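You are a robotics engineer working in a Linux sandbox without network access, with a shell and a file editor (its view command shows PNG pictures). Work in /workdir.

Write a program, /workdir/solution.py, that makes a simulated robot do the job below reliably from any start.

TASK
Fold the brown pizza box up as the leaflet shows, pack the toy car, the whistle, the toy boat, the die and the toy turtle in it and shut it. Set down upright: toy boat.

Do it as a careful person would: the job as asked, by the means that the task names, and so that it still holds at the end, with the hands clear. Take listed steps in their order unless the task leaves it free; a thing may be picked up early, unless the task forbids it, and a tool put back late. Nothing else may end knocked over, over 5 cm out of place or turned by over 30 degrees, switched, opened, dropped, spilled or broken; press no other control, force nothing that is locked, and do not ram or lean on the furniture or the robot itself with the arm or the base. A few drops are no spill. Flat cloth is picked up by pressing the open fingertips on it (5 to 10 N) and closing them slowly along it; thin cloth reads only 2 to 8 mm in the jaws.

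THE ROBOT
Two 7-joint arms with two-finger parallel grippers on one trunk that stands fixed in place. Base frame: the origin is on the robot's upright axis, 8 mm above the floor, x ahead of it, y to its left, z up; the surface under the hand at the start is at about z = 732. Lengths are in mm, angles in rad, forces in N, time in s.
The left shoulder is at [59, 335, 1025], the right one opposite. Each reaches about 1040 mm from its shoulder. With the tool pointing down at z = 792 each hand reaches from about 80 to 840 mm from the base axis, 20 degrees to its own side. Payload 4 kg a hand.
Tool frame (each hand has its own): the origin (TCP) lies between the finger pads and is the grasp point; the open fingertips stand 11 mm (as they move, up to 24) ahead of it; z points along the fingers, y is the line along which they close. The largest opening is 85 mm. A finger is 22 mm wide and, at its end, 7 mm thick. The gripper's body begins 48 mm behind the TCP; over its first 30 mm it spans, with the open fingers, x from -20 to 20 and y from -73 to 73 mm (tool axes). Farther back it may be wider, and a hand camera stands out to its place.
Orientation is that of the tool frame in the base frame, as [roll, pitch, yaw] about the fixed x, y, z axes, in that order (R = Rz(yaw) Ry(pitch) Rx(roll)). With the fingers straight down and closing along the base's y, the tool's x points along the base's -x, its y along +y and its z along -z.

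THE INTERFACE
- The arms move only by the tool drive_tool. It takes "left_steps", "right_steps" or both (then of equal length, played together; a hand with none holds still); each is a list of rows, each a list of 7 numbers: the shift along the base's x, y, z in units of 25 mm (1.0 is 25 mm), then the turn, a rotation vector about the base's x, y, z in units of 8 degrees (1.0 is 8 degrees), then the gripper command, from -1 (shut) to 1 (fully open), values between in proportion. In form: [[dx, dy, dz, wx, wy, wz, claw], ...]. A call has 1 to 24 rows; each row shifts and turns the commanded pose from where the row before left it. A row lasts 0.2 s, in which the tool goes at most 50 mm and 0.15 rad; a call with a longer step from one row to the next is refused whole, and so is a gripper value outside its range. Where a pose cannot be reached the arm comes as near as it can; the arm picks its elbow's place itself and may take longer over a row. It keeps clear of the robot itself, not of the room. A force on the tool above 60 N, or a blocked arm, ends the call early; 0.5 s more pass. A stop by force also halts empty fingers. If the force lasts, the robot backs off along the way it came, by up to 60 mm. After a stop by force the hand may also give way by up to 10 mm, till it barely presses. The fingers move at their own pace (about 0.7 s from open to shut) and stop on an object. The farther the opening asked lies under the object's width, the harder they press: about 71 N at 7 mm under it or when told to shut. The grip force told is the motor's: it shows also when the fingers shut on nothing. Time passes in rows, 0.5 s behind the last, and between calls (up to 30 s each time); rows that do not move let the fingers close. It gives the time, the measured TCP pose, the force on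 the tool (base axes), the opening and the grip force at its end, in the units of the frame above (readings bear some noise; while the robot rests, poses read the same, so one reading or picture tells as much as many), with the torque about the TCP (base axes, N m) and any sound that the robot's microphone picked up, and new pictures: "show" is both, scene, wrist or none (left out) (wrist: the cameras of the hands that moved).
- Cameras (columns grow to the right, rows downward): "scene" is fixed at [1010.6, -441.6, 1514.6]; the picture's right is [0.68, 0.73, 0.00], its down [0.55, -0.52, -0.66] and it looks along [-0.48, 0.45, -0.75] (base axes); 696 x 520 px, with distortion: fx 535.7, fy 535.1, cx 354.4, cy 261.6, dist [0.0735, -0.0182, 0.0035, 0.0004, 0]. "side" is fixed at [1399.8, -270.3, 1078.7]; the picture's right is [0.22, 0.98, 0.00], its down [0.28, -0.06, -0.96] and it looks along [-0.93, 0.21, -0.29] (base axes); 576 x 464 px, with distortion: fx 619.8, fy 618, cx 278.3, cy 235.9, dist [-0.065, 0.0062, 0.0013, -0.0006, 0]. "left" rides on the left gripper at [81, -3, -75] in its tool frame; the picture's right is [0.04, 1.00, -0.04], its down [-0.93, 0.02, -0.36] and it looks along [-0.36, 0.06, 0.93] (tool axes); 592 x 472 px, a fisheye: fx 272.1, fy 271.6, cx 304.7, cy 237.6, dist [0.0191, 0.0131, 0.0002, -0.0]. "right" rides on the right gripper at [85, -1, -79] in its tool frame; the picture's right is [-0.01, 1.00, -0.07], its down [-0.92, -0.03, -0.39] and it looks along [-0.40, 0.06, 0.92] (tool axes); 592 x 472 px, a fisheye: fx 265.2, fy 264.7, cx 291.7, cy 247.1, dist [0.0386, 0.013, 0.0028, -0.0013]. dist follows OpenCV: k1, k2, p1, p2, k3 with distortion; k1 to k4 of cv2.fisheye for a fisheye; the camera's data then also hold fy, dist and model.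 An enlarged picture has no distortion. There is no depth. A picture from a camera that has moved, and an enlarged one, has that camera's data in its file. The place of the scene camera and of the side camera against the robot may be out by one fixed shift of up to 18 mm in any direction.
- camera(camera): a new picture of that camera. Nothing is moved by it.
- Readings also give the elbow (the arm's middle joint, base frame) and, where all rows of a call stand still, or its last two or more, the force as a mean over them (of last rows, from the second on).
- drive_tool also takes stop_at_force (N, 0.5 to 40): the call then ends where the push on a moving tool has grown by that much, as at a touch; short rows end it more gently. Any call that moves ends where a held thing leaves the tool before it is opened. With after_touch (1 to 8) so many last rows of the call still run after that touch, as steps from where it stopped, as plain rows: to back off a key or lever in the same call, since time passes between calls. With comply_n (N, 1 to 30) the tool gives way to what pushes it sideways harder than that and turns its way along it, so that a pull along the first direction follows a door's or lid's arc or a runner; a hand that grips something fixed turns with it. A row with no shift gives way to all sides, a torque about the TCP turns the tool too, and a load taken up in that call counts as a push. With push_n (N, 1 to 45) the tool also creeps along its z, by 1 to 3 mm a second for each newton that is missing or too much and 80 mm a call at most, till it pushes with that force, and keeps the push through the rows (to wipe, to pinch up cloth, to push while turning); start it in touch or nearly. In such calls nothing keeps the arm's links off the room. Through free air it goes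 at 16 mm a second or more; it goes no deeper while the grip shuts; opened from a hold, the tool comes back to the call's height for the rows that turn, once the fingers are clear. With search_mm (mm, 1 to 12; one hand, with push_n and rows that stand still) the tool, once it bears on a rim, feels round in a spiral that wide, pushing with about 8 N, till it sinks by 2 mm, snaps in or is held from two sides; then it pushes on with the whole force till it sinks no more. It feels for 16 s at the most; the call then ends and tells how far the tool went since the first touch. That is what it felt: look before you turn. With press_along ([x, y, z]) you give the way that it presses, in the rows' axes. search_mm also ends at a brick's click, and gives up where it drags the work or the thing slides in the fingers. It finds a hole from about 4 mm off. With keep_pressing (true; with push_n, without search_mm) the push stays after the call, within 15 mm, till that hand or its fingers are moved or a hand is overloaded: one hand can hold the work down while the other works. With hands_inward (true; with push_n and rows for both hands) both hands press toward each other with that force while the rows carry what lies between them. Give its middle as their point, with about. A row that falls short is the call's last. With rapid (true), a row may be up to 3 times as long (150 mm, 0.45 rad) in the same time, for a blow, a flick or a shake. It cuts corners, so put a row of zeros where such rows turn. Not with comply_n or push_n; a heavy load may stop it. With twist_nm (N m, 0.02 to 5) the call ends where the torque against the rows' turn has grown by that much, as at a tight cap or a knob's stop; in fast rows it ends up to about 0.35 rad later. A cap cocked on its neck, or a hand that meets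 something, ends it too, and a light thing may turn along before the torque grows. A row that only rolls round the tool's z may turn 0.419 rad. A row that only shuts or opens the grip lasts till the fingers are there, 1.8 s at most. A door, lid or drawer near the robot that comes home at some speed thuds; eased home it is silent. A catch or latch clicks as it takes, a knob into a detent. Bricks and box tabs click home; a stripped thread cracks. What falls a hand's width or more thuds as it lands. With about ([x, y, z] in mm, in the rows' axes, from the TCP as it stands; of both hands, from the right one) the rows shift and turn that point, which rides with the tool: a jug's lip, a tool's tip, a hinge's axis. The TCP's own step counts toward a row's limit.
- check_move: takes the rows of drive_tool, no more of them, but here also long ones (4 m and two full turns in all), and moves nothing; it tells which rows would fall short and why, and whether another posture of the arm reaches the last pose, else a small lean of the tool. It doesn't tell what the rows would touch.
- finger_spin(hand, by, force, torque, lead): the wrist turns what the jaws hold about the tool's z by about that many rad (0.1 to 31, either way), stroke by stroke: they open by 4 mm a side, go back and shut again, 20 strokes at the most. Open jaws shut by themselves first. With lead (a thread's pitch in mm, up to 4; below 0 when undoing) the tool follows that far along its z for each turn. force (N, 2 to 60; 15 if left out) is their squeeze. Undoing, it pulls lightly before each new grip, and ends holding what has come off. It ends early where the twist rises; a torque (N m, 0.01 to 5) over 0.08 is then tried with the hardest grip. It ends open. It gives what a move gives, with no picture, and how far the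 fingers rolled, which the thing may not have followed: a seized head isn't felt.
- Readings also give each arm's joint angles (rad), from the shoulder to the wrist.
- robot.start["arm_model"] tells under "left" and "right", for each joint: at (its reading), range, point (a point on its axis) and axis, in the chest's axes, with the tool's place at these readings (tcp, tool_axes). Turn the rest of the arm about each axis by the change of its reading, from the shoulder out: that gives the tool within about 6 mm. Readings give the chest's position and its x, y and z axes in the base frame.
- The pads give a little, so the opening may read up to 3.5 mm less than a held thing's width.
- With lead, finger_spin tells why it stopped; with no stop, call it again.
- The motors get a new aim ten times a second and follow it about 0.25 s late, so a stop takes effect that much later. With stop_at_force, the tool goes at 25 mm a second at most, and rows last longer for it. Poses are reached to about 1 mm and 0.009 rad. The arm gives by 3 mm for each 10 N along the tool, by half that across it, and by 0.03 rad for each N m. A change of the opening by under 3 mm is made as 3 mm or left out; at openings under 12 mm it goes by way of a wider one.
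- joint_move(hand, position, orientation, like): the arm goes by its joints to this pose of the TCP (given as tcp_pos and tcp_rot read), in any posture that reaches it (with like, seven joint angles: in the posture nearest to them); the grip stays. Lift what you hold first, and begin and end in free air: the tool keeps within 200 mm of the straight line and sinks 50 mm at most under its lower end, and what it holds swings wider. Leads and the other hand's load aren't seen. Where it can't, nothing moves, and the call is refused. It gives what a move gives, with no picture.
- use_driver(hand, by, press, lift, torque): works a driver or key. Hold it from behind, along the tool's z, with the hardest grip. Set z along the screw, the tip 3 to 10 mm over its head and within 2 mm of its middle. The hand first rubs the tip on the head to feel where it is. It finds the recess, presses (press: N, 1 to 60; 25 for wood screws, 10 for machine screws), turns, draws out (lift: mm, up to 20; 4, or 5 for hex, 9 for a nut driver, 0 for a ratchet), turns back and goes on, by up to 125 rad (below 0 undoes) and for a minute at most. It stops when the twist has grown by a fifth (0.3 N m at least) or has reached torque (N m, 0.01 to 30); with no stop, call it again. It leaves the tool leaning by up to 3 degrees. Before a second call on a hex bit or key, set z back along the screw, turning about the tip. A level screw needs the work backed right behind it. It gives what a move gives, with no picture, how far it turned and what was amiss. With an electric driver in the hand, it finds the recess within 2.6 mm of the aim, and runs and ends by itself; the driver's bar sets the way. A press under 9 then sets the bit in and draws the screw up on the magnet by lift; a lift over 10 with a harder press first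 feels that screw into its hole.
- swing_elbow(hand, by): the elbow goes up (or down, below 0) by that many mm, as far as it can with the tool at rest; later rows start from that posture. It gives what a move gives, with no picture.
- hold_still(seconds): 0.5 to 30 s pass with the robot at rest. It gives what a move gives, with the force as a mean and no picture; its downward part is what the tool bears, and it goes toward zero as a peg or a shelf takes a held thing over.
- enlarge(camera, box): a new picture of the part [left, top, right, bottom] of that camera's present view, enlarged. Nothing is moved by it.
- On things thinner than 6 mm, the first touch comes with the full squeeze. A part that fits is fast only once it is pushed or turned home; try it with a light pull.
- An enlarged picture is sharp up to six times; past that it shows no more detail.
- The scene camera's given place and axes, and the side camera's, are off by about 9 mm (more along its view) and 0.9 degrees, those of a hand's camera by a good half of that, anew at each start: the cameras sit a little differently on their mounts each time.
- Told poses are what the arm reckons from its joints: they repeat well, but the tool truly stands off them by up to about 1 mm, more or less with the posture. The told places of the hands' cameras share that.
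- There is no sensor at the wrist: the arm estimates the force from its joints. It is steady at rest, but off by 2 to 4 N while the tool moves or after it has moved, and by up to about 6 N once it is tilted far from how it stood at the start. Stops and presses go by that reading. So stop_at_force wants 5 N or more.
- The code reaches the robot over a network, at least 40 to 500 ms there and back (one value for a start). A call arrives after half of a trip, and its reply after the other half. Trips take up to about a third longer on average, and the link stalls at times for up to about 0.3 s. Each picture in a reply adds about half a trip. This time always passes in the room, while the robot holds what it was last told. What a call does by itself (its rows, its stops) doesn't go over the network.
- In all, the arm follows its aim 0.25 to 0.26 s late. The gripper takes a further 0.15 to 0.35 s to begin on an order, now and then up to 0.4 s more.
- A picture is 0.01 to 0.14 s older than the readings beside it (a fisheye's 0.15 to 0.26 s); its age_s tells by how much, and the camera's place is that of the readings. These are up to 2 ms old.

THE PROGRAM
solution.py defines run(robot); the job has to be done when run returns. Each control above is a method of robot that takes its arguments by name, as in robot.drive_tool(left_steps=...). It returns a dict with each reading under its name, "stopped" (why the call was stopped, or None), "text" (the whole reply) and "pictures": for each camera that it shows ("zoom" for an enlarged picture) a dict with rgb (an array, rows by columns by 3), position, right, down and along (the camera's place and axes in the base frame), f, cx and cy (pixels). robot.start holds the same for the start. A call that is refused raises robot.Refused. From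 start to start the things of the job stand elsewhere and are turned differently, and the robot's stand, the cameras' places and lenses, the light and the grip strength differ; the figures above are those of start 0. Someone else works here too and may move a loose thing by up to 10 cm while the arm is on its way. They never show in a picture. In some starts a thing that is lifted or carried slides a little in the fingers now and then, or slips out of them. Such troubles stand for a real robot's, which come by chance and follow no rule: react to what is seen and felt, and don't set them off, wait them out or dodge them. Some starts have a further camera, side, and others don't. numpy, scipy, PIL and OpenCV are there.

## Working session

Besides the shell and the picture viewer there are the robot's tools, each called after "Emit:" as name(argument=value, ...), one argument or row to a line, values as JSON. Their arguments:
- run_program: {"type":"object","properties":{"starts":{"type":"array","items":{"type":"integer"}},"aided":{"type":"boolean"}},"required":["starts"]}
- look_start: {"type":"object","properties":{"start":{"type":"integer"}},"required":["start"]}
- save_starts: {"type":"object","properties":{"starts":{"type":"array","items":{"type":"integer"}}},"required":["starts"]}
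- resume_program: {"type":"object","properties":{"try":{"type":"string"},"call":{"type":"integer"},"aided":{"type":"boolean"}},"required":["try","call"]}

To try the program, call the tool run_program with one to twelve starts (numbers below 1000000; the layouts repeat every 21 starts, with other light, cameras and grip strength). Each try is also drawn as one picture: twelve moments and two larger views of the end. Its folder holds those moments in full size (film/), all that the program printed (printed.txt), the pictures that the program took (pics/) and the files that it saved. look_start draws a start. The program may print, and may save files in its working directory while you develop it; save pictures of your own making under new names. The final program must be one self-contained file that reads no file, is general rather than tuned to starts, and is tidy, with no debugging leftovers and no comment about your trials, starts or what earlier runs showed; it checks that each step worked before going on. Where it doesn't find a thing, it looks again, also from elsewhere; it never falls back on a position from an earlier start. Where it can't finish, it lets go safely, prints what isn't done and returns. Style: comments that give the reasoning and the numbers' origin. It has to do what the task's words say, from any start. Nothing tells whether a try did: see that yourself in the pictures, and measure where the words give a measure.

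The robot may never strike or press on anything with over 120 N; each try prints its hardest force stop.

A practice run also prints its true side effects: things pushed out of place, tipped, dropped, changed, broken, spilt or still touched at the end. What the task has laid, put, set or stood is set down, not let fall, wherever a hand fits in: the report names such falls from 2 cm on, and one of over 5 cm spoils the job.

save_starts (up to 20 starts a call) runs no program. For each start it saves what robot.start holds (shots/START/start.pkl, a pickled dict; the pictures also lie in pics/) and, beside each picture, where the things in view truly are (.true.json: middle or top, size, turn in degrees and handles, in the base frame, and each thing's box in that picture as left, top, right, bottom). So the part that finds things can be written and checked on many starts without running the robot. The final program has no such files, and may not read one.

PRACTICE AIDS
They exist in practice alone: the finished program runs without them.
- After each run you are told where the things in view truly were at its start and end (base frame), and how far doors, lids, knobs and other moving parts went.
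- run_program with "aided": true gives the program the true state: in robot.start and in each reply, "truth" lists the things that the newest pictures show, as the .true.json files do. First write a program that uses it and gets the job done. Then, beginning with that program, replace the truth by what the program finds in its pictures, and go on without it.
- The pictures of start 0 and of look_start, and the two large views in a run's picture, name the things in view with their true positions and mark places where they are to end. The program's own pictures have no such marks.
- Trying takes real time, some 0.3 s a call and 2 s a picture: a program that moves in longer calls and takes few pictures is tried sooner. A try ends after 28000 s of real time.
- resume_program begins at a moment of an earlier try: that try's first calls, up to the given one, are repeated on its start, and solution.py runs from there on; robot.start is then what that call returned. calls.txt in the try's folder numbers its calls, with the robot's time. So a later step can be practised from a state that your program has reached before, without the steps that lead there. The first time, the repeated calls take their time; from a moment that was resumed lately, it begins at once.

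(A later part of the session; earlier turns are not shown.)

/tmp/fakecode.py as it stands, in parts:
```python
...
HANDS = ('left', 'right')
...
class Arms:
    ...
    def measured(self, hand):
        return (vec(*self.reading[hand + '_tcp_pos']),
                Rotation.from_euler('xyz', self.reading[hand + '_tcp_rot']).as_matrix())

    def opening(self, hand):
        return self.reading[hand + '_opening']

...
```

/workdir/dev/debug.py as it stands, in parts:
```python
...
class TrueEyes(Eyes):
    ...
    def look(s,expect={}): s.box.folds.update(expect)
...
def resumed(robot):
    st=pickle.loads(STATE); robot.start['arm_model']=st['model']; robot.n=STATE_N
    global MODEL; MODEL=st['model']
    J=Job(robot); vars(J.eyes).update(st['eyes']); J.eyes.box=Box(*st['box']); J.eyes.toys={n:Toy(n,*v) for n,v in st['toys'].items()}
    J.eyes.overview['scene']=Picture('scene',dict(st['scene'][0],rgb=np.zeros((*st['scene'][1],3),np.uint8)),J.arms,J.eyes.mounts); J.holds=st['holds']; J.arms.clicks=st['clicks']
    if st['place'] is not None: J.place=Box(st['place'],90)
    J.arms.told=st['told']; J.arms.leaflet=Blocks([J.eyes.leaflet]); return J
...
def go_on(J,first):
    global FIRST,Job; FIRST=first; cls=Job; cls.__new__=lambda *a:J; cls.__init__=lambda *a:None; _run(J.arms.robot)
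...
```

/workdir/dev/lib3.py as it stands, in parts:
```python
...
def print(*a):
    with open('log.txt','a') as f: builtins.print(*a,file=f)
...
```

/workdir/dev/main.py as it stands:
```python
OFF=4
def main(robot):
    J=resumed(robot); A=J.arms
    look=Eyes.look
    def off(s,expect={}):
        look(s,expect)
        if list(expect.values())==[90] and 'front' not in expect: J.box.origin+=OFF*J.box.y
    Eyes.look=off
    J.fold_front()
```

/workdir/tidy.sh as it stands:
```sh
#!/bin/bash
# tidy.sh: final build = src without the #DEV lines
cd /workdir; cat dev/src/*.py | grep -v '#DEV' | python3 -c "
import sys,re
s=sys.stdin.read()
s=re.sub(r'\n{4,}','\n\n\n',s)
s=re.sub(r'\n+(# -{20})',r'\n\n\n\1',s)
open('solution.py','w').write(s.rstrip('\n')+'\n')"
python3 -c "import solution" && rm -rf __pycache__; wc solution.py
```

```bash
cd /workdir && sed -n 800,1101p dev/src/e_job.py; cat mk.sh
```

```text
        spins = sorted((wrapped(box.yaw + quarter - toy.yaw) for quarter in (0, 90, 180, 270)), key=abs)

        def free(spots, half):
            for at, extent in taken:
                spots = spots[(abs(spots - at) - half - extent).max(axis=1) > 4]
            return spots

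        if toy.name == 'die':
            taken += [(corner * (39, 36), 26) for corner in corners
                      if not any((corner * at > 0).all() for at, _ in taken)]
            spots = free(vec(*itertools.product(range(-48, 49, 4), repeat=2)), toy.size[:2] / 2)
            choices = itertools.product(sorted(spots, key=np.linalg.norm), spins)
        else:
            halves = [toy.half_extent(box.yaw - spin) for spin in spins]
            choices = ((spot, spin) for reach in ((64, 61), (54, 61), (64, 53), (44, 61))
                       for spin, half in zip(spins, halves) for spot in free(corners * (reach - half), half))
        return (Toy(toy.name, box(*middle + spot, CARD), toy.yaw + spin, toy.roll) for spot, spin in choices)

    def stopovers(self, toy):
        """The toy at free places near the box, where it can be taken better. The table surely
        reaches from the box to the toy and to the leaflet."""
        others = Blocks(self.box.blocks()
                        + [other.block() for other in self.eyes.toys.values() if other.name != toy.name])
        spins = (45, 90, 0) if toy.capsized else (0, 45, -45, 90, -90)
        for end, part in itertools.product((toy.foot, self.eyes.leaflet_foot), np.arange(0.3, 0.9, 0.05)):
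            foot = self.box.origin + part * (end - self.box.origin)
            if others.distance(foot + np.outer((10, 60, 110), Z)).min() > 55:
                yield from (Toy(toy.name, foot, toy.yaw + spin, toy.roll) for spin in spins)

    def goals(self, toy):
        """Where a toy is to go next. A capsized boat is first rolled back on the table: held by bow
        and stern, with the hand leaning over from one side to the other. It settles on its flat
        bottom from 50 degrees, so the last 28 are left to it; that keeps the camera off the table."""
        if not toy.capsized:
            return self.places(toy)
        return (Toy(toy.name, there.foot, there.yaw, toy.roll - 62 * np.sign(toy.roll))
                for there in itertools.chain([toy], self.stopovers(toy)))

    def settings(self, hand, toy, grip, places):
        """Routes that set a held toy down at these places, with neither finger under it."""
        things = self.things(toy.name)
        for goal in places(toy):
            about = goal.axes @ toy.axes.T
            there = goal.middle + 0.5 * Z + about @ (grip[0] - toy.middle), about @ grip[1], grip[2]
            free = opened(there, grip[2] + 9)
            if abs(free[1][2, 1]) < 0.5 and self.arms.fits(hand, [shifted(free, 62 * Z), free], things):
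                yield [[shifted(there, 62 * Z)], [shifted(there, 12 * Z)], [there], [free, shifted(free, 62 * Z)]]

    def uncovering(self, name):
        """A yaw of the box at which its lid is out of a toy's way. One that does not show may lie under it."""
        if name not in self.eyes.toys:
            return 140 if self.place.yaw == 90 else 90
        for yaw in (90, 140, 45):
            x, y, _ = Box(self.place.origin, yaw).local(self.eyes.toys[name].foot)
            if y < HALF or abs(x) > WING + 33:
                break
        return yaw

    def drag_clear(self, hand, toy):
        """Pull a toy that no finger gets beside into the open, with some 8 N on its top; or nearer,
        if it has 40 mm of room. The box would come along with a toy that lies in it, so it is held."""
        if self.box.over_base(toy.foot):
            self.hold_front(OTHER[hand], 52, (40, 34))
        near = Blocks([self.eyes.leaflet] + self.box.blocks()[1:]
                      + [other.block() for other in self.eyes.toys.values() if other is not toy])
        ends = toy.middle + np.outer((1, -1), toy.axes[:, 0]) * (toy.size[0] - toy.size[1]) / 2
        top, home = toy.foot + toy.size[2] * Z, unit((self.arms.chains[hand].shoulder - toy.foot) * (1, 1, 0))

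        def gain(way):
            return sum(min(40, *near.distance(ends + part * way)) for part in (0.5, 1)) + way @ home / 50

        pull = max((22 * towards(X, Y, angle) for angle in range(0, 360, 15)), key=gain)

        def route(lean, way, camera, aside):
            axes = leaned(upright(towards(self.box.x, self.box.y, camera)), way, lean)
            # The fingers' lowest corner goes on the toy's middle: on its edge, it would squeeze it away.
            low = top + pull * aside + axes[:, :2] @ (np.sign(axes[2, :2].round(1)) * (FINGER, 3))
            return [[(low + 60 * Z, axes, 0), (low + 8 * Z, axes, 0)],
                    [(low + part * pull + z * Z, axes, 0) for part, z in ((0, -5), (1, -5), (1, 8), (1, 60))]]

        choices = itertools.product((0, 15, 30, 42, 50), (unit(pull), home), range(0, 360, 90), (0, 0.25))
        down, drag = self.arms.prepare(hand, itertools.starmap(route, choices), self.things(toy.name), touching=False)
        self.arms.follow(hand, down[1:], step=20)
        self.arms.follow(hand, drag, step=5, stop_at_force=25)
        self.let_go(OTHER[hand])

    def take_toy(self, name):
        """Pick a toy up, with a last look from right above it: it may have been moved meanwhile, even
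        under the lid. Gives the hand, and the toy as it stood."""
        arms = self.arms
        self.find_toy(name)
        for _ in range(3):
            self.stand_box(self.uncovering(name))
            toy = self.eyes.toys[name]
            hand = min(HANDS[::-1], key=lambda either: next(self.grasps(either, toy), [np.inf])[0])
            self.park(OTHER[hand], 120 * (self.box.local(toy.foot)[1] > HALF))   # the lid makes a hand lean far out
            log('   plan grasp', name[-4:], hand, next(self.grasps(hand, toy), [np.inf])[0], 'score 20 cpu 0')  #DEV
            routes = (legs for _, legs in self.grasps(hand, toy))
            try:
                _, down, grip, up = arms.prepare(hand, routes, self.things(name), touching=False)
            except NoWay:
                self.drag_clear(hand, toy)
                raise
            if self.eyes.find_toys([name]):
                raise Failed(f'the {name} is gone')
            if toy.shift_to(self.eyes.toys[name]) < 5:
                break
        if arms.follow(hand, down, step=15, stop_at_force=12):
            raise Failed(f'a finger has met something beside the {name}')
        self.pinch(hand, 8, 58, 'the ' + name, grip[0])
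        del self.eyes.toys[name]
        self.holds[hand] = name, (arms.tip(hand), arms.pose(hand)[1], arms.opening(hand))
        arms.follow(hand, up, step=20, carrying=True)
        return hand, toy.gripped(arms.pose(hand)[1])

    def pack_toy(self, name):
        if self.again:
            self.eyes.tumbled.add(name)
        self.stand_box(self.uncovering(name))
        arms, (hand, toy) = self.arms, self.take_toy(name)
        grip = self.holds[hand][1]

        def carry(places):
            return arms.prepare(hand, self.settings(hand, toy, grip, places), self.things(),
                                touching=False, carrying=True)

        try:
            _, low, there, away = self.approach(carry, self.goals)
        except NoWay:
            _, low, there, away = carry(self.stopovers)
        if arms.opening(hand) < 4:
            raise Failed(f'the {name} has slipped out')
        arms.follow(hand, low, step=20, carrying=True)
        arms.follow(hand, there, step=4, carrying=True)
        del self.holds[hand]
        arms.grip(hand, away[0][2])
        arms.follow(hand, away[1:], step=20)
        self.eyes.toys[name] = toy.carried(grip, there[0])

    def lies_right(self, toy):
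        """Whether a toy is in the box, clear of where wings and flap go in, and the boat upright."""
        reach = abs(self.box.local(toy.foot)[:2] - (0, 7)) + toy.half_extent(self.box.yaw)
        log('   packed', toy.name, reach)  #DEV
        if (reach > (74, 72)).any() or toy.capsized:
            return False
        return toy.name != 'toy boat' or funnel_on_top(toy, self.eyes.pictures(toy.foot, 130), self.box)

    def unpacked(self, names):
        self.eyes.look()
        missing = self.missing(names)
        return [name for name in names if name in missing or not self.lies_right(self.eyes.toys[name])]

    def pack(self, name):
        self.repeat(lambda: not self.unpacked([name]), self.pack_toy, name)

    def pack_or_put_off(self, name):
        """A toy that has another one in its way is left till the others are in."""
        try:
            self.pack(name)
        except self.troubles:
            self.clear_hands()

    def finish_packing(self):
        """Pack what has been put off, or nudged when another toy was set down."""
        self.stand_box()
        self.look_down()
        for name in self.unpacked(TOYS):
            self.pack(name)

    # --- Shutting -----------------------------------------------------------------------

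    def back_up(self, hand):
        """Stand the open fingers behind the back wall: the push on the flap would slide the box."""
        box = self.box

        def route(lean, camera):
            axes = leaned(upright(camera * box.y), box.y, lean)
            down = (self.own_side(hand)[0] * 110, 170, 110), (0, 150, 70), (0, 112, 20)
            return [[(box(*tip), axes, 70) for tip in down], [(box(0, 93, 20), axes, 70)]]

        down, against = self.start(hand, route, (15, 22), (1, -1))
        self.arms.follow(hand, down[1:])
        self.arms.follow(hand, against, step=6)

    def tuck_lid(self):
        """Swing the lid over and tuck its flap in.

        The left hand holds the front wall by its end till the right one has the lid between a
        finger on its top and a finger on the flap: under one finger alone, the box shoots off.
        The flap rests some 20 degrees open and would land on the front wall, so that second
        finger bends it inwards while it goes in. Fingers draw back as they open, so they open
        only when the flap is well in, and no farther than frees it.
        """
        arms, hand, self.pressed_home = self.arms, 'right', False
        if self.box.folds['back'] > 70:
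            return self.press_lid()
        for either in HANDS if self.again else ():
            self.square_wing(either)
        self.let_go('left')
        self.stand_box()
        self.park(hand)
        self.hold_front('left', 52, (40, 34))
        self.eyes.look()
        box, (side, out) = self.box, self.own_side(hand)

        def on_lid(x, slope, reach, above=1.5):
            c, s = cos_sin(slope)
            return box(side * x, HALF - reach * c + above * s, 1.5 + WALL + reach * s + above * c)

        def route(lean, camera):
            def spanning(slope, span):
                axes = coming_from(towards(np.cross(unit(span), box.x), out, 20), camera * out)
                return on_lid(10, slope, 92) + span / 2 - FINGER * camera * axes[:, 0], axes, np.linalg.norm(span)

            def astride(slope, flap, opening=None):
                c, s = cos_sin(flap)
                span = on_lid(0, slope, LID + 20 * c + 1.5 * s, 1.5 * c - 20 * s) - on_lid(0, slope, 92)
                return spanning(slope, unit(span) * opening if opening else span)

            def pressing(slope, opening):
                """The second finger stays 5 mm above the front wall."""
                rise = (box(0, 0, 50) - on_lid(0, slope, 92))[2]
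                return spanning(slope, rise * Z - opening * box.y)

            pusher = leaned(upright(camera * out), out, lean)
            up = [(box(side * 70, HALF + 135 * c + 9, 1.5 + 135 * s - 20 * c), pusher, 0)
                  for c, s in map(cos_sin, np.linspace(28, 90, 7))]
            over = [(on_lid(70, slope, 92, 10), pusher, 0) for slope in np.linspace(80, 25, 7)]
            return [[shifted(up[0], 50 * out + 40 * Z), shifted(up[0], 40 * out)] + up + over[:3],
                    over[3:] + [astride(30, 0, 1), astride(30, 0, 84), astride(30, 60, 84), astride(30, 74)],
                    [astride(slope, 74) for slope in (24, 18)],
                    [astride(18, flap) for flap in (80, 90, 100, 114)],
                    [astride(slope, 114) for slope in (15, 12, 10)] + [pressing(5, 58)],
                    [pressing(slope, 68) for slope in (3, 0, -1.5)]]

        def catches(way, step):
            """A lid that goes freely takes under 6 N."""
            return arms.follow(hand, way, step, stop_at_force=15)

        up, over, lower, *tuck = self.start(hand, route, (45, 35), (-1, 1), crowded=True)
        arms.follow(hand, up[1:], step=15)
        box.folds.update(back=90, lid=72)
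        if not catches(over, 7):
            self.let_go('left')
            if not catches(lower, 6):
                self.back_up('left')
                self.pressed_home = not any(catches(way, 3) for way in tuck)
                arms.shift('left', 20 * box.y, step=10)
                arms.shift('left', 70 * Z + 30 * box.y)
            self.park('left')
        self.leave_lid()

    def press_lid(self):
        """Press a lid home that stands ajar."""
        self.hover('right', self.box(0, -40, 100), [self.own_side('right')[1]])
        self.arms.shift('right', -59 * Z, 5, stop_at_force=15)
        self.pressed_home = self.box.local(self.arms.tip('right'))[2] < 48
        self.leave_lid()

    def leave_lid(self):
        """Only friction holds the lid against its crease, so that is given time to relax. The hand
        then slides off sideways: it would be caught by a lid that springs up under it."""
        if self.pressed_home:
            self.arms.wait(30)
        self.arms.shift('right', 10 * Z, step=2)
        self.arms.shift('right', 10 * Z + 170 * self.own_side('right')[1], step=15)
        self.park('right')

    def is_shut(self):
        """A lid whose flap has missed its way springs open, and shows the toys. Its last few
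        degrees are better felt than seen."""
        if not self.box.folds['lid']:
            return False
        self.box.folds.update(back=50, lid=46)
        if len(self.eyes.find_toys(TOYS)) > 2:
            self.box.folds.update(back=87, lid=94, flap=85)
        self.eyes.look({'lid': self.box.folds['lid']})
        return self.pressed_home and self.box.folds['back'] + self.box.folds['lid'] > 174

    def shut(self):
        self.repeat(self.is_shut, self.tuck_lid)


def run(robot):
    job = Job(robot)
    steps = [('finding the box and the toys', job.find_work),
             ('folding the sides up', job.fold_sides),
             ('folding the ears in', job.fold_ears),
             ('locking the front wall', job.fold_front),
             ('folding back wall, flap and wings', job.fold_lid),
             *((f'packing the {name}', job.pack_or_put_off, name) for name in TOYS),
             ('getting every toy into the box', job.finish_packing),
             ('shutting the lid', job.shut)]
    for number, (_, step, *how) in enumerate(steps):
        if number < FIRST: continue  #DEV
        try:
            step(*how)
        except job.troubles as trouble:
            print(f'Stopped, as {trouble}. Not done:', '; '.join(what for what, *_ in steps[number:]))
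            with contextlib.suppress(*job.troubles):
                job.clear_hands()
            return
#!/bin/bash
# mk.sh [-]: dev build = src + debug + main (stdin text with '-').  env: EYES=true uses the truth; STATE=runs/x/stateNNN.pkl embeds a resume state
[ "$1" = "-" ] && cat > dev/main.py
cat dev/src/*.py dev/debug.py dev/layouts_const.py > solution.py
[ "$EYES" = true ] && echo "Eyes=TrueEyes" >> solution.py
[ -n "$STATE" ] && python3 -c "import sys;f=sys.argv[1];print('STATE=',open(f,'rb').read());print('STATE_N=',int(f[-7:-4]))" $STATE >> solution.py
cat dev/main.py >> solution.py
```

```bash
cd /workdir && grep -n "def resumed" -A28 dev/debug.py; grep -n "def go_on" -A14 dev/debug.py; sed -n 468,484p runs/084_start7370/calls.txt | cut -c1-160
STATE=runs/085_start7370/state478.pkl ./mk.sh - <<'E'
def main(robot):
    J=resumed(robot); A=J.arms
    A.told={h:(*A.measured(h),min(85,A.opening(h))) for h in HANDS}
    J.eyes.look()
    go_on(J,9)
E
python3 -c "import solution"
```

```text
149:def resumed(robot):
150-    st=pickle.loads(STATE); robot.start['arm_model']=st['model']; robot.n=STATE_N
151-    global MODEL; MODEL=st['model']
152-    J=Job(robot); vars(J.eyes).update(st['eyes']); J.eyes.box=Box(*st['box']); J.eyes.toys={n:Toy(n,*v) for n,v in st['toys'].items()}
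153-    J.eyes.overview['scene']=Picture('scene',dict(st['scene'][0],rgb=np.zeros((*st['scene'][1],3),np.uint8)),J.arms,J.eyes.mounts); J.holds=st['holds']; J.arms.clicks=st['clicks']
154-    if st['place'] is not None: J.place=Box(st['place'],90)
155-    J.arms.told=st['told']; J.arms.leaflet=Blocks([J.eyes.leaflet]); return J
156-main=_run=run
157-def go_on(J,first):
158-    global FIRST,Job; FIRST=first; cls=Job; cls.__new__=lambda *a:J; cls.__init__=lambda *a:None; _run(J.arms.robot)
159-def run(robot):
160-    global MODEL; MODEL=robot.start.get('arm_model'); robot=Counted(robot)
161-    try: main(robot)
162-    except Failed as e:
163-        if robot.fake: raise
164-        log('STUCK',e,' > '.join(f'{f.name}:{f.lineno}' for f in traceback.extract_tb(e.__traceback__))); zoom(JOB.eyes)
165-def stepwise():
166-    _f=Arms.follow
167-    def follow(s,hand,way,step=40,**how):
168-        r=False
169-        for p in way: r=_f(s,hand,[p],step,**how)
170-        return r
171-    Arms.follow=follow
157:def go_on(J,first):
158-    global FIRST,Job; FIRST=first; cls=Job; cls.__new__=lambda *a:J; cls.__init__=lambda *a:None; _run(J.arms.robot)
159-def run(robot):
160-    global MODEL; MODEL=robot.start.get('arm_model'); robot=Counted(robot)
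161-    try: main(robot)
162-    except Failed as e:
163-        if robot.fake: raise
164-        log('STUCK',e,' > '.join(f'{f.name}:{f.lineno}' for f in traceback.extract_tb(e.__traceback__))); zoom(JOB.eyes)
165-def stepwise():
166-    _f=Arms.follow
167-    def follow(s,hand,way,step=40,**how):
168-        r=False
169-        for p in way: r=_f(s,hand,[p],step,**how)
170-        return r
171-    Arms.follow=follow
468 847.2 s camera
469 847.6 s camera
470 849.3 s hold_still
471 849.5 s enlarge
472 850.0 s camera
473 850.4 s camera
474 851.9 s drive_tool
475 857.0 s drive_tool
476 858.3 s hold_still
477 858.5 s enlarge
478 858.9 s camera
479 859.3 s camera
480 863.5 s drive_tool
481 864.7 s drive_tool
482 866.3 s drive_tool
483 867.3 s drive_tool
484 871.5 s drive_tool
```

Emit:
resume_program(
  try="084_start7370",
  call=473,
)

```text
start 7370: the program ran to its end; ended at 1041 s after 94 calls; force stops 0; side effects: none; picture: runs/104_start7370/film.png
truly, at the start (base frame, mm): brown pizza box middle [644.0, -97.0, 733.0], turned 112.0 degrees; toy car middle [439.0, 25.0, 742.0], turned 47.0 degrees; brown pizza box inside top [642.0, -98.0, 734.0], turned 112.0 degrees; whistle middle [336.0, -20.0, 740.0], turned -28.0 degrees; toy boat middle [567.0, 58.0, 744.0], turned -3.0 degrees; die middle [711.0, 93.0, 744.0], turned 120.0 degrees; toy turtle middle [874.0, 83.0, 741.0], turned 54.0 degrees; brown pizza box lid middle [459.0, -171.0, 733.0], turned to 0.0 degrees (shut 90.0, open 0.0); brown pizza box back wall middle [549.0, -135.0, 733.0], turned to -0.0 degrees (shut 90.0, open 0.0); brown pizza box left lid wing middle [491.0, -258.0, 733.0], turned to 0.0 degrees (shut 90.0, open 0.0); brown pizza box left back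 ear middle [588.0, -229.0, 733.0], turned to 0.0 degrees (shut 90.0, open 0.0); box leaflet middle [588.0, 221.0, 864.0], turned 4.0 degrees; brown pizza box right lid wing middle [422.0, -87.0, 733.0], turned to 0.0 degrees (shut 90.0, open 0.0); brown pizza box lid flap middle [373.0, -206.0, 733.0], turned to 0.0 degrees (shut 90.0, open 0.0); brown pizza box right back ear middle [512.0, -40.0, 733.0], turned to 0.0 degrees (shut 90.0, open 0.0); brown pizza box left side middle [682.0, -192.0, 733.0], turned to 0.0 degrees (shut 90.0, open 0.0)
truly, at the end (base frame, mm): brown pizza box middle [591.0, -119.0, 733.0], turned 90.0 degrees; toy car middle [542.0, -80.0, 745.0], turned 0.0 degrees; brown pizza box inside top [589.0, -119.0, 734.0], turned 90.0 degrees; whistle middle [620.0, -79.0, 743.0], turned 180.0 degrees; toy boat middle [548.0, -159.0, 747.0], turned 3.0 degrees; die middle [585.0, -113.0, 747.0], turned 90.0 degrees; toy turtle middle [624.0, -146.0, 744.0], turned 21.0 degrees; box leaflet middle [588.0, 221.0, 864.0], turned 4.0 degrees; folded orange t-shirt middle [419.0, 443.0, 762.0], turned 96.0 degrees; brown pizza box left back ear middle [512.0, -178.0, 753.0], turned to 89.4 degrees (shut 90.0, open 0.0); brown pizza box left lid wing middle [586.0, -196.0, 756.0], turned to 91.0 degrees (shut 90.0, open 0.0); brown pizza box left side middle [591.0, -201.0, 753.0], turned to 89.4 degrees (shut 90.0, open 0.0); folded orange t-shirt middle [410.0, 438.0, 741.0], turned 93.0 degrees; brown pizza box back wall middle [508.0, -120.0, 753.0], turned to 87.0 degrees (shut 90.0, open 0.0); brown pizza box lid middle [583.0, -119.0, 772.0], turned to 94.4 degrees (shut 90.0, open 0.0); brown pizza box left front ear middle [669.0,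 -175.0, 753.0], turned to 89.5 degrees (shut 90.0, open 0.0)
truly, parts that move: brown pizza box lid turns from 90 (shut) to 0 (open) degrees: 0 at the start, -0.6 to 94.4 on the way, 94.4 at the end; brown pizza box back wall turns from 90 (shut) to 0 (open) degrees: -0 at the start, -1.7 to 90.5 on the way, 87 at the end; brown pizza box left lid wing turns from 90 (shut) to 0 (open) degrees: 0 at the start, 0 to 156.2 on the way, 91 at the end; brown pizza box left back ear turns from 90 (shut) to 0 (open) degrees: 0 at the start, -22.4 to 157.1 on the way, 89.4 at the end; brown pizza box right lid wing turns from 90 (shut) to 0 (open) degrees: 0 at the start, -0.1 to 157.3 on the way, 92.4 at the end; brown pizza box lid flap turns from 90 (shut) to 0 (open) degrees: 0 at the start, -1.3 to 124.6 on the way, 85.2 at the end; brown pizza box right back ear turns from 90 (shut) to 0 (open) degrees: 0 at the start, -9.7 to 158.4 on the way, 89.4 at the end; brown pizza box left side turns from 90 (shut) to 0 (open) degrees: 0 at the start, 0 to 143.9 on the way, 89.4 at the end
```

```bash
cd /workdir && grep -c RETRY runs/104_start7370/log.txt; grep -E "plan grasp|packed|RETRY" runs/104_start7370/log.txt | cut -c1-160 | head; ./tidy.sh && awk 'length>120' solution.py | wc -l; grep -nE "DEV|log\(|trace\(|FIRST|pickle|open\(" solution.py; cp solution.py /tmp/solution_tidy_5.py; rm -rf /tmp/src_tidy_5; cp -r dev/src /tmp/src_tidy_5; python3 -m pyflakes solution.py 2>&1 | head; python3 -c "print(8400%21)"
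```

```text
0
   plan grasp rtle right 65 score 20 cpu 0
   packed toy turtle [48.7 66.1]
   packed toy car [56.7 69.5]
   packed whistle [53.1 61. ]
   packed toy boat [53.1 59.3]
   packed die [17.9 13. ]
   packed toy turtle [48.6 65.1]
  2225  14574 115227 solution.py
0
673:        self.logs = cv2.GaussianBlur(np.log(data['rgb'].astype(np.float32) + 20), (0, 0), 0.8)
python3.13: No module named pyflakes
0
```

Emit:
run_program(
  starts=[8413,8420,8409,8400,8402,8416,8401,8404,8406,8407,8410,8412],
)

```text
start 8413: the program ran to its end; ended at 887 s after 532 calls; force stops 0; side effects: none; picture: runs/105_start8413/film.png
truly, at the start (base frame, mm): brown pizza box middle [568.0, -135.0, 740.0], turned -62.0 degrees; toy car middle [459.0, 4.0, 750.0], turned -21.0 degrees; brown pizza box inside top [569.0, -134.0, 742.0], turned -62.0 degrees; whistle middle [337.0, -33.0, 748.0], turned -134.0 degrees; toy boat middle [854.0, 75.0, 753.0], turned 43.0 degrees; die middle [668.0, 110.0, 752.0], turned -169.0 degrees; toy turtle middle [886.0, 31.0, 748.0], turned -19.0 degrees; box leaflet middle [592.0, 229.0, 871.0], turned 7.0 degrees; brown pizza box front wall middle [478.0, -183.0, 740.0], turned to -0.0 degrees (shut 90.0, open 0.0); brown pizza box wall top middle [456.0, -194.0, 740.0], turned to 0.0 degrees (shut 90.0, open 0.0); brown pizza box inner wall middle [436.0, -205.0, 740.0], turned to 0.0 degrees (shut 90.0, open 0.0); brown pizza box right front ear middle [524.0, -274.0, 740.0], turned to -0.0 degrees (shut 90.0, open 0.0); brown pizza box right side middle [616.0, -225.0, 740.0], turned to 0.0 degrees (shut 90.0, open 0.0); brown pizza box left front ear middle [428.0, -94.0, 740.0], turned to -0.0 degrees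 (shut 90.0, open 0.0); brown pizza box left side middle [519.0, -45.0, 740.0], turned to 0.0 degrees (shut 90.0, open 0.0); brown pizza box back wall middle [658.0, -86.0, 740.0], turned to -0.0 degrees (shut 90.0, open 0.0)
truly, at the end (base frame, mm): brown pizza box middle [579.0, -144.0, 740.0], turned 89.0 degrees; toy car middle [534.0, -101.0, 753.0], turned -1.0 degrees; brown pizza box inside top [577.0, -144.0, 742.0], turned 89.0 degrees; whistle middle [609.0, -112.0, 751.0], turned -4.0 degrees; toy boat middle [545.0, -192.0, 756.0], turned -22.0 degrees; die middle [564.0, -143.0, 755.0], turned 179.0 degrees; toy turtle middle [610.0, -171.0, 751.0], turned 0.0 degrees; box leaflet middle [592.0, 229.0, 871.0], turned 7.0 degrees; brown pizza box left back ear middle [499.0, -201.0, 761.0], turned to 89.3 degrees (shut 90.0, open 0.0); brown pizza box left side middle [578.0, -225.0, 761.0], turned to 89.9 degrees (shut 90.0, open 0.0); brown pizza box left lid wing middle [573.0, -220.0, 763.0], turned to 92.8 degrees (shut 90.0, open 0.0); folded orange t-shirt middle [425.0, 450.0, 770.0], turned 98.0 degrees; folded orange t-shirt middle [416.0, 444.0, 749.0], turned 95.0 degrees; brown pizza box back wall middle [496.0, -142.0, 761.0], turned to 87.1 degrees (shut 90.0, open 0.0); brown pizza box lid middle [572.0, -143.0, 778.0], turned to 94.9 degrees (shut 90.0, open 0.0); brown pizza box left front ear middle [656.0, -201.0, 761.0], turned to 89.5 degrees (shut 90.0, open 0.0)
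truly, parts that move: brown pizza box front wall turns from 90 (shut) to 0 (open) degrees: -0 at the start, -0 to 90.8 on the way, 89.3 at the end; brown pizza box wall top turns from 90 (shut) to 0 (open) degrees: 0 at the start, 0 to 98 on the way, 87.1 at the end; brown pizza box inner wall turns from 90 (shut) to 0 (open) degrees: 0 at the start, 0 to 108.3 on the way, 91.9 at the end; brown pizza box right front ear turns from 90 (shut) to 0 (open) degrees: -0 at the start, -24.7 to 151.3 on the way, 89.5 at the end; brown pizza box right side turns from 90 (shut) to 0 (open) degrees: 0 at the start, 0 to 144.8 on the way, 89.6 at the end; brown pizza box left front ear turns from 90 (shut) to 0 (open) degrees: -0 at the start, -24.4 to 153.5 on the way, 89.5 at the end; brown pizza box left side turns from 90 (shut) to 0 (open) degrees: 0 at the start, 0 to 144.6 on the way, 89.9 at the end; brown pizza box back wall turns from 90 (shut) to 0 (open) degrees: -0 at the start, -1.5 to 90.3 on the way, 87.1 at the end

start 8420: the program ran to its end; ended at 985 s after 602 calls; force stops 0; side effects: none; picture: runs/105_start8420/film.png
truly, at the start (base frame, mm): brown pizza box middle [644.0, -97.0, 733.0], turned 112.0 degrees; toy car middle [439.0, 25.0, 742.0], turned 47.0 degrees; brown pizza box inside top [642.0, -98.0, 734.0], turned 112.0 degrees; whistle middle [336.0, -20.0, 740.0], turned -28.0 degrees; toy boat middle [567.0, 58.0, 744.0], turned -3.0 degrees; die middle [711.0, 93.0, 744.0], turned 120.0 degrees; toy turtle middle [874.0, 83.0, 741.0], turned 54.0 degrees; box leaflet middle [588.0, 221.0, 864.0], turned 4.0 degrees; brown pizza box back wall middle [549.0, -135.0, 733.0], turned to -0.0 degrees (shut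 90.0, open 0.0); brown pizza box lid middle [459.0, -171.0, 733.0], turned to 0.0 degrees (shut 90.0, open 0.0); brown pizza box left back ear middle [588.0, -229.0, 733.0], turned to 0.0 degrees (shut 90.0, open 0.0); brown pizza box left lid wing middle [491.0, -258.0, 733.0], turned to 0.0 degrees (shut 90.0, open 0.0); brown pizza box right lid wing middle [422.0, -87.0, 733.0], turned to 0.0 degrees (shut 90.0, open 0.0); brown pizza box right back ear middle [512.0, -40.0, 733.0], turned to 0.0 degrees (shut 90.0, open 0.0); brown pizza box right side middle [606.0, -2.0, 733.0], turned to 0.0 degrees (shut 90.0, open 0.0); brown pizza box lid flap middle [373.0, -206.0, 733.0], turned to 0.0 degrees (shut 90.0, open 0.0)
truly, at the end (base frame, mm): brown pizza box middle [584.0, -139.0, 733.0], turned 90.0 degrees; toy car middle [538.0, -98.0, 745.0], turned 6.0 degrees; brown pizza box inside top [583.0, -139.0, 734.0], turned 90.0 degrees; whistle middle [613.0, -107.0, 743.0], turned -6.0 degrees; toy boat middle [540.0, -178.0, 747.0], turned 1.0 degrees; die middle [568.0, -141.0, 747.0], turned 90.0 degrees; toy turtle middle [617.0, -167.0, 744.0], turned 5.0 degrees; box leaflet middle [588.0, 221.0, 864.0], turned 4.0 degrees; brown pizza box left back ear middle [506.0, -197.0, 753.0], turned to 89.3 degrees (shut 90.0, open 0.0); brown pizza box left side middle [584.0, -221.0, 753.0], turned to 89.5 degrees (shut 90.0, open 0.0); brown pizza box left lid wing middle [579.0, -214.0, 755.0], turned to 95.3 degrees (shut 90.0, open 0.0); folded orange t-shirt middle [419.0, 443.0, 762.0], turned 96.0 degrees; folded orange t-shirt middle [410.0, 438.0, 741.0], turned 93.0 degrees; brown pizza box back wall middle [502.0, -139.0, 753.0], turned to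 87.1 degrees (shut 90.0, open 0.0); brown pizza box lid middle [577.0, -139.0, 771.0], turned to 95.0 degrees (shut 90.0, open 0.0); brown pizza box left front ear middle [663.0, -195.0, 753.0], turned to 89.5 degrees (shut 90.0, open 0.0)
truly, parts that move: brown pizza box back wall turns from 90 (shut) to 0 (open) degrees: -0 at the start, -1.7 to 90.6 on the way, 87.1 at the end; brown pizza box lid turns from 90 (shut) to 0 (open) degrees: 0 at the start, -0.8 to 95 on the way, 95 at the end; brown pizza box left back ear turns from 90 (shut) to 0 (open) degrees: 0 at the start, -11.8 to 157.6 on the way, 89.3 at the end; brown pizza box left lid wing turns from 90 (shut) to 0 (open) degrees: 0 at the start, 0 to 163.6 on the way, 95.3 at the end; brown pizza box right lid wing turns from 90 (shut) to 0 (open) degrees: 0 at the start, 0 to 151.6 on the way, 89.3 at the end; brown pizza box right back ear turns from 90 (shut) to 0 (open) degrees: 0 at the start, -8 to 157.4 on the way, 89.3 at the end; brown pizza box right side turns from 90 (shut) to 0 (open) degrees: 0 at the start, 0 to 138.1 on the way, 89.6 at the end; brown pizza box lid flap turns from 90 (shut) to 0 (open) degrees: 0 at the start, -1 to 123.7 on the way, 84.5 at the end

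start 8409: the program ran to its end; ended at 957 s after 519 calls; force stops 0; side effects: none; picture: runs/105_start8409/film.png
truly, at the start (base frame, mm): brown pizza box middle [548.0, -139.0, 739.0], turned -84.0 degrees; toy car middle [450.0, 31.0, 747.0], turned 111.0 degrees; brown pizza box inside top [550.0, -139.0, 740.0], turned -84.0 degrees; whistle middle [377.0, -17.0, 746.0], turned -125.0 degrees; toy boat middle [692.0, 43.0, 750.0], turned -147.0 degrees; die middle [863.0, 49.0, 749.0], turned -60.0 degrees; toy turtle middle [889.0, -131.0, 747.0], turned -10.0 degrees; box leaflet middle [603.0, 185.0, 870.0], turned 3.0 degrees; brown pizza box wall top middle [423.0, -152.0, 739.0], turned to 0.0 degrees (shut 90.0, open 0.0); brown pizza box front wall middle [446.0, -149.0, 739.0], turned to -0.0 degrees (shut 90.0, open 0.0); brown pizza box inner wall middle [399.0, -154.0, 739.0], turned to 0.0 degrees (shut 90.0, open 0.0); brown pizza box right front ear middle [455.0, -251.0, 739.0], turned to -0.0 degrees (shut 90.0, open 0.0); brown pizza box left front ear middle [435.0, -48.0, 739.0], turned to -0.0 degrees (shut 90.0, open 0.0); brown pizza box right side middle [558.0, -241.0, 739.0], turned to 0.0 degrees (shut 90.0, open 0.0); brown pizza box left side middle [538.0, -37.0, 739.0], turned to 0.0 degrees (shut 90.0, open 0.0); brown pizza box back wall middle [650.0, -129.0, 739.0], turned to -0.0 degrees (shut 90.0, open 0.0)
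truly, at the end (base frame, mm): brown pizza box middle [583.0, -152.0, 739.0], turned 90.0 degrees; toy car middle [541.0, -112.0, 750.0], turned 180.0 degrees; brown pizza box inside top [581.0, -152.0, 740.0], turned 90.0 degrees; whistle middle [611.0, -108.0, 749.0], turned 178.0 degrees; toy boat middle [541.0, -193.0, 753.0], turned -179.0 degrees; die middle [577.0, -147.0, 752.0], turned 0.0 degrees; toy turtle middle [618.0, -182.0, 750.0], turned -2.0 degrees; box leaflet middle [603.0, 185.0, 870.0], turned 3.0 degrees; brown pizza box left back ear middle [504.0, -210.0, 759.0], turned to 89.3 degrees (shut 90.0, open 0.0); folded orange t-shirt middle [463.0, 409.0, 768.0], turned 94.0 degrees; brown pizza box left side middle [582.0, -233.0, 759.0], turned to 89.9 degrees (shut 90.0, open 0.0); brown pizza box left lid wing middle [577.0, -229.0, 761.0], turned to 90.1 degrees (shut 90.0, open 0.0); folded orange t-shirt middle [454.0, 404.0, 747.0], turned 91.0 degrees; brown pizza box back wall middle [500.0, -151.0, 759.0], turned to 87.1 degrees (shut 90.0, open 0.0); brown pizza box lid middle [576.0, -152.0, 777.0], turned to 95.2 degrees (shut 90.0, open 0.0); brown pizza box left front ear middle [661.0, -208.0, 759.0], turned to 89.5 degrees (shut 90.0, open 0.0)
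truly, parts that move: brown pizza box wall top turns from 90 (shut) to 0 (open) degrees: 0 at the start, 0 to 98.2 on the way, 85.6 at the end; brown pizza box front wall turns from 90 (shut) to 0 (open) degrees: -0 at the start, -0 to 90.8 on the way, 89.3 at the end; brown pizza box inner wall turns from 90 (shut) to 0 (open) degrees: 0 at the start, 0 to 108.9 on the way, 93.4 at the end; brown pizza box right front ear turns from 90 (shut) to 0 (open) degrees: -0 at the start, -22.2 to 152.5 on the way, 89.5 at the end; brown pizza box left front ear turns from 90 (shut) to 0 (open) degrees: -0 at the start, -13.1 to 152.6 on the way, 89.5 at the end; brown pizza box right side turns from 90 (shut) to 0 (open) degrees: 0 at the start, 0 to 143.9 on the way, 89.7 at the end; brown pizza box left side turns from 90 (shut) to 0 (open) degrees: 0 at the start, 0 to 140.5 on the way, 89.9 at the end; brown pizza box back wall turns from 90 (shut) to 0 (open) degrees: -0 at the start, -1.5 to 90.5 on the way, 87.1 at the end

start 8400: the program ran to its end; ended at 1179 s after 571 calls; force stops 0; side effects: none; picture: runs/105_start8400/film.png
truly, at the start (base frame, mm): brown pizza box middle [591.0, -122.0, 734.0], turned -78.0 degrees; toy car middle [408.0, 23.0, 744.0], turned -171.0 degrees; brown pizza box inside top [593.0, -121.0, 735.0], turned -78.0 degrees; whistle middle [519.0, 70.0, 741.0], turned 77.0 degrees; toy boat middle [868.0, 29.0, 747.0], turned -173.0 degrees; die middle [858.0, 90.0, 744.0], turned -82.0 degrees; toy turtle middle [662.0, 74.0, 742.0], turned 25.0 degrees; brown pizza box right front ear middle [510.0, -242.0, 734.0], turned to -0.0 degrees (shut 90.0, open 0.0); brown pizza box right side middle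 [612.0, -222.0, 734.0], turned to 0.0 degrees (shut 90.0, open 0.0); brown pizza box front wall middle [491.0, -142.0, 734.0], turned to -0.0 degrees (shut 90.0, open 0.0); brown pizza box wall top middle [468.0, -147.0, 734.0], turned to 0.0 degrees (shut 90.0, open 0.0); brown pizza box inner wall middle [445.0, -152.0, 734.0], turned to 0.0 degrees (shut 90.0, open 0.0); box leaflet middle [669.0, 223.0, 865.0], turned -2.0 degrees; brown pizza box right back ear middle [712.0, -201.0, 734.0], turned to 0.0 degrees (shut 90.0, open 0.0); brown pizza box back wall middle [692.0, -101.0, 734.0], turned to -0.0 degrees (shut 90.0, open 0.0); brown pizza box left front ear middle [469.0, -43.0, 734.0], turned to -0.0 degrees (shut 90.0, open 0.0)
truly, at the end (base frame, mm): brown pizza box middle [578.0, -142.0, 734.0], turned 90.0 degrees; toy car middle [533.0, -102.0, 747.0], turned -180.0 degrees; brown pizza box inside top [576.0, -142.0, 735.0], turned 90.0 degrees; whistle middle [607.0, -100.0, 744.0], turned 0.0 degrees; toy boat middle [530.0, -177.0, 750.0], turned 91.0 degrees; die middle [586.0, -137.0, 747.0], turned -90.0 degrees; toy turtle middle [609.0, -184.0, 745.0], turned -3.0 degrees; brown pizza box left back ear middle [500.0, -200.0, 754.0], turned to 89.3 degrees (shut 90.0, open 0.0); brown pizza box left lid wing middle [573.0, -219.0, 757.0], turned to 90.2 degrees (shut 90.0, open 0.0); brown pizza box left side middle [578.0, -223.0, 754.0], turned to 89.6 degrees (shut 90.0, open 0.0); box leaflet middle [669.0, 223.0, 865.0], turned -2.0 degrees; brown pizza box back wall middle [495.0, -142.0, 754.0], turned to 87.0 degrees (shut 90.0, open 0.0); brown pizza box lid middle [571.0, -142.0, 772.0], turned to 94.7 degrees (shut 90.0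, open 0.0); folded orange t-shirt middle [537.0, 466.0, 763.0], turned 89.0 degrees; brown pizza box left front ear middle [656.0, -197.0, 754.0], turned to 89.5 degrees (shut 90.0, open 0.0); folded orange t-shirt middle [527.0, 462.0, 742.0], turned 87.0 degrees
truly, parts that move: brown pizza box right front ear turns from 90 (shut) to 0 (open) degrees: -0 at the start, -24.1 to 152.4 on the way, 89.5 at the end; brown pizza box right side turns from 90 (shut) to 0 (open) degrees: 0 at the start, 0 to 144.5 on the way, 89.7 at the end; brown pizza box front wall turns from 90 (shut) to 0 (open) degrees: -0 at the start, -0 to 90.8 on the way, 89.3 at the end; brown pizza box wall top turns from 90 (shut) to 0 (open) degrees: 0 at the start, 0 to 97.6 on the way, 87.2 at the end; brown pizza box inner wall turns from 90 (shut) to 0 (open) degrees: 0 at the start, 0 to 102.5 on the way, 91.8 at the end; brown pizza box right back ear turns from 90 (shut) to 0 (open) degrees: 0 at the start, -24 to 156.9 on the way, 89.3 at the end; brown pizza box back wall turns from 90 (shut) to 0 (open) degrees: -0 at the start, -1.4 to 90.4 on the way, 87 at the end; brown pizza box left front ear turns from 90 (shut) to 0 (open) degrees: -0 at the start, -13 to 149.7 on the way, 89.5 at the end

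start 8402: the program ran to its end; ended at 1036 s after 587 calls; force stops 0; side effects: none; picture: runs/105_start8402/film.png
truly, at the start (base frame, mm): brown pizza box middle [552.0, -69.0, 739.0], turned 99.0 degrees; toy car middle [439.0, 135.0, 748.0], turned -165.0 degrees; brown pizza box inside top [550.0, -70.0, 740.0], turned 99.0 degrees; whistle middle [284.0, 96.0, 747.0], turned 132.0 degrees; toy boat middle [618.0, 138.0, 752.0], turned 17.0 degrees; die middle [347.0, 74.0, 750.0], turned -146.0 degrees; toy turtle middle [690.0, 159.0, 747.0], turned -110.0 degrees; box leaflet middle [551.0, 313.0, 870.0], turned 7.0 degrees; brown pizza box left side middle [568.0, -170.0, 739.0], turned to -0.0 degrees (shut 90.0, open 0.0); brown pizza box back wall middle [451.0, -85.0, 739.0], turned to -0.0 degrees (shut 90.0, open 0.0); brown pizza box left back ear middle [468.0, -186.0, 739.0], turned to 0.0 degrees (shut 90.0, open 0.0); brown pizza box front wall middle [653.0, -53.0, 739.0], turned to -0.0 degrees (shut 90.0, open 0.0); brown pizza box left front ear middle [671.0, -154.0, 739.0], turned to -0.0 degrees (shut 90.0, open 0.0); brown pizza box right side middle [536.0, 31.0, 739.0], turned to 0.0 degrees (shut 90.0, open 0.0); brown pizza box wall top middle [677.0, -50.0, 739.0], turned to 0.0 degrees (shut 90.0, open 0.0); brown pizza box right back ear middle [436.0, 15.0, 739.0], turned to 0.0 degrees (shut 90.0, open 0.0)
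truly, at the end (base frame, mm): brown pizza box middle [592.0, -79.0, 739.0], turned 91.0 degrees; toy car middle [548.0, -38.0, 751.0], turned -180.0 degrees; brown pizza box inside top [590.0, -79.0, 740.0], turned 91.0 degrees; whistle middle [620.0, -36.0, 750.0], turned 180.0 degrees; toy boat middle [550.0, -120.0, 755.0], turned 179.0 degrees; die middle [585.0, -75.0, 753.0], turned -90.0 degrees; toy turtle middle [624.0, -108.0, 750.0], turned 179.0 degrees; box leaflet middle [551.0, 313.0, 870.0], turned 7.0 degrees; brown pizza box left back ear middle [514.0, -138.0, 759.0], turned to 89.3 degrees (shut 90.0, open 0.0); brown pizza box left side middle [593.0, -160.0, 759.0], turned to 89.6 degrees (shut 90.0, open 0.0); brown pizza box left lid wing middle [588.0, -156.0, 761.0], turned to 89.3 degrees (shut 90.0, open 0.0); folded orange t-shirt middle [380.0, 539.0, 768.0], turned 96.0 degrees; brown pizza box back wall middle [509.0, -80.0, 759.0], turned to 87.1 degrees (shut 90.0, open 0.0); folded orange t-shirt middle [371.0, 534.0, 747.0], turned 94.0 degrees; brown pizza box lid middle [585.0, -79.0, 776.0], turned to 95.3 degrees (shut 90.0, open 0.0); brown pizza box left front ear middle [671.0, -134.0, 759.0], turned to 89.5 degrees (shut 90.0, open 0.0)
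truly, parts that move: brown pizza box left side turns from 90 (shut) to 0 (open) degrees: -0 at the start, -0 to 143.8 on the way, 89.6 at the end; brown pizza box back wall turns from 90 (shut) to 0 (open) degrees: -0 at the start, -1.6 to 90.6 on the way, 87.1 at the end; brown pizza box left back ear turns from 90 (shut) to 0 (open) degrees: 0 at the start, -22 to 157.5 on the way, 89.3 at the end; brown pizza box front wall turns from 90 (shut) to 0 (open) degrees: -0 at the start, -0 to 90.6 on the way, 89.3 at the end; brown pizza box left front ear turns from 90 (shut) to 0 (open) degrees: -0 at the start, -22 to 150.7 on the way, 89.5 at the end; brown pizza box right side turns from 90 (shut) to 0 (open) degrees: 0 at the start, 0 to 138.8 on the way, 89.8 at the end; brown pizza box wall top turns from 90 (shut) to 0 (open) degrees: 0 at the start, 0 to 97.8 on the way, 82.1 at the end; brown pizza box right back ear turns from 90 (shut) to 0 (open) degrees: 0 at the start, -9.5 to 158.1 on the way, 89.3 at the end

start 8416: the program ran to its end; ended at 993 s after 571 calls; force stops 0; side effects: none; picture: runs/105_start8416/film.png
truly, at the start (base frame, mm): brown pizza box middle [579.0, 31.0, 750.0], turned -82.0 degrees; toy car middle [397.0, 208.0, 761.0], turned 41.0 degrees; brown pizza box inside top [581.0, 31.0, 752.0], turned -82.0 degrees; whistle middle [307.0, 90.0, 759.0], turned -20.0 degrees; toy boat middle [809.0, 264.0, 762.0], turned -13.0 degrees; die middle [737.0, 220.0, 762.0], turned -6.0 degrees; toy turtle middle [535.0, 212.0, 758.0], turned 105.0 degrees; box leaflet middle [545.0, 378.0, 882.0], turned 3.0 degrees; brown pizza box inner wall middle [431.0, 10.0, 750.0], turned to 0.0 degrees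 (shut 90.0, open 0.0); brown pizza box wall top middle [454.0, 13.0, 750.0], turned to 0.0 degrees (shut 90.0, open 0.0); brown pizza box front wall middle [478.0, 17.0, 750.0], turned to -0.0 degrees (shut 90.0, open 0.0); brown pizza box right front ear middle [490.0, -85.0, 750.0], turned to -0.0 degrees (shut 90.0, open 0.0); brown pizza box left front ear middle [462.0, 117.0, 750.0], turned to -0.0 degrees (shut 90.0, open 0.0); folded orange t-shirt middle [373.0, 600.0, 780.0], turned 96.0 degrees; folded orange t-shirt middle [363.0, 595.0, 759.0], turned 93.0 degrees; brown pizza box right side middle [593.0, -71.0, 750.0], turned to 0.0 degrees (shut 90.0, open 0.0)
truly, at the end (base frame, mm): brown pizza box middle [566.0, 23.0, 750.0], turned 90.0 degrees; toy car middle [520.0, 64.0, 764.0], turned 1.0 degrees; brown pizza box inside top [564.0, 23.0, 752.0], turned 90.0 degrees; whistle middle [595.0, 65.0, 762.0], turned 0.0 degrees; toy boat middle [595.0, -16.0, 765.0], turned 2.0 degrees; die middle [559.0, 27.0, 765.0], turned -89.0 degrees; toy turtle middle [519.0, -15.0, 761.0], turned -179.0 degrees; box leaflet middle [545.0, 378.0, 882.0], turned 3.0 degrees; brown pizza box left back ear middle [488.0, -36.0, 771.0], turned to 89.3 degrees (shut 90.0, open 0.0); brown pizza box left lid wing middle [562.0, -54.0, 774.0], turned to 92.5 degrees (shut 90.0, open 0.0); brown pizza box left side middle [567.0, -59.0, 771.0], turned to 90.0 degrees (shut 90.0, open 0.0); folded orange t-shirt middle [373.0, 600.0, 780.0], turned 96.0 degrees; folded orange t-shirt middle [363.0, 595.0, 759.0], turned 93.0 degrees; brown pizza box back wall middle [484.0, 22.0, 771.0], turned to 87.0 degrees (shut 90.0, open 0.0); brown pizza box lid middle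 [559.0, 23.0, 790.0], turned to 94.2 degrees (shut 90.0, open 0.0); brown pizza box left front ear middle [645.0, -33.0, 771.0], turned to 89.5 degrees (shut 90.0, open 0.0)
truly, parts that move: brown pizza box inner wall turns from 90 (shut) to 0 (open) degrees: 0 at the start, 0 to 108.8 on the way, 93.6 at the end; brown pizza box wall top turns from 90 (shut) to 0 (open) degrees: 0 at the start, 0 to 98.3 on the way, 85.4 at the end; brown pizza box front wall turns from 90 (shut) to 0 (open) degrees: -0 at the start, -0 to 90.8 on the way, 89.3 at the end; brown pizza box right front ear turns from 90 (shut) to 0 (open) degrees: -0 at the start, -27.9 to 149.4 on the way, 89.5 at the end; brown pizza box left front ear turns from 90 (shut) to 0 (open) degrees: -0 at the start, -22.6 to 152.8 on the way, 89.5 at the end; brown pizza box right side turns from 90 (shut) to 0 (open) degrees: 0 at the start, 0 to 146.4 on the way, 89.5 at the end; brown pizza box back wall turns from 90 (shut) to 0 (open) degrees: -0 at the start, -1.4 to 90.4 on the way, 87 at the end; brown pizza box right back ear turns from 90 (shut) to 0 (open) degrees: 0 at the start, -27.9 to 156.9 on the way, 89.3 at the end

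start 8401: the program ran to its end; ended at 975 s after 521 calls; force stops 0; side effects: none; picture: runs/105_start8401/film.png
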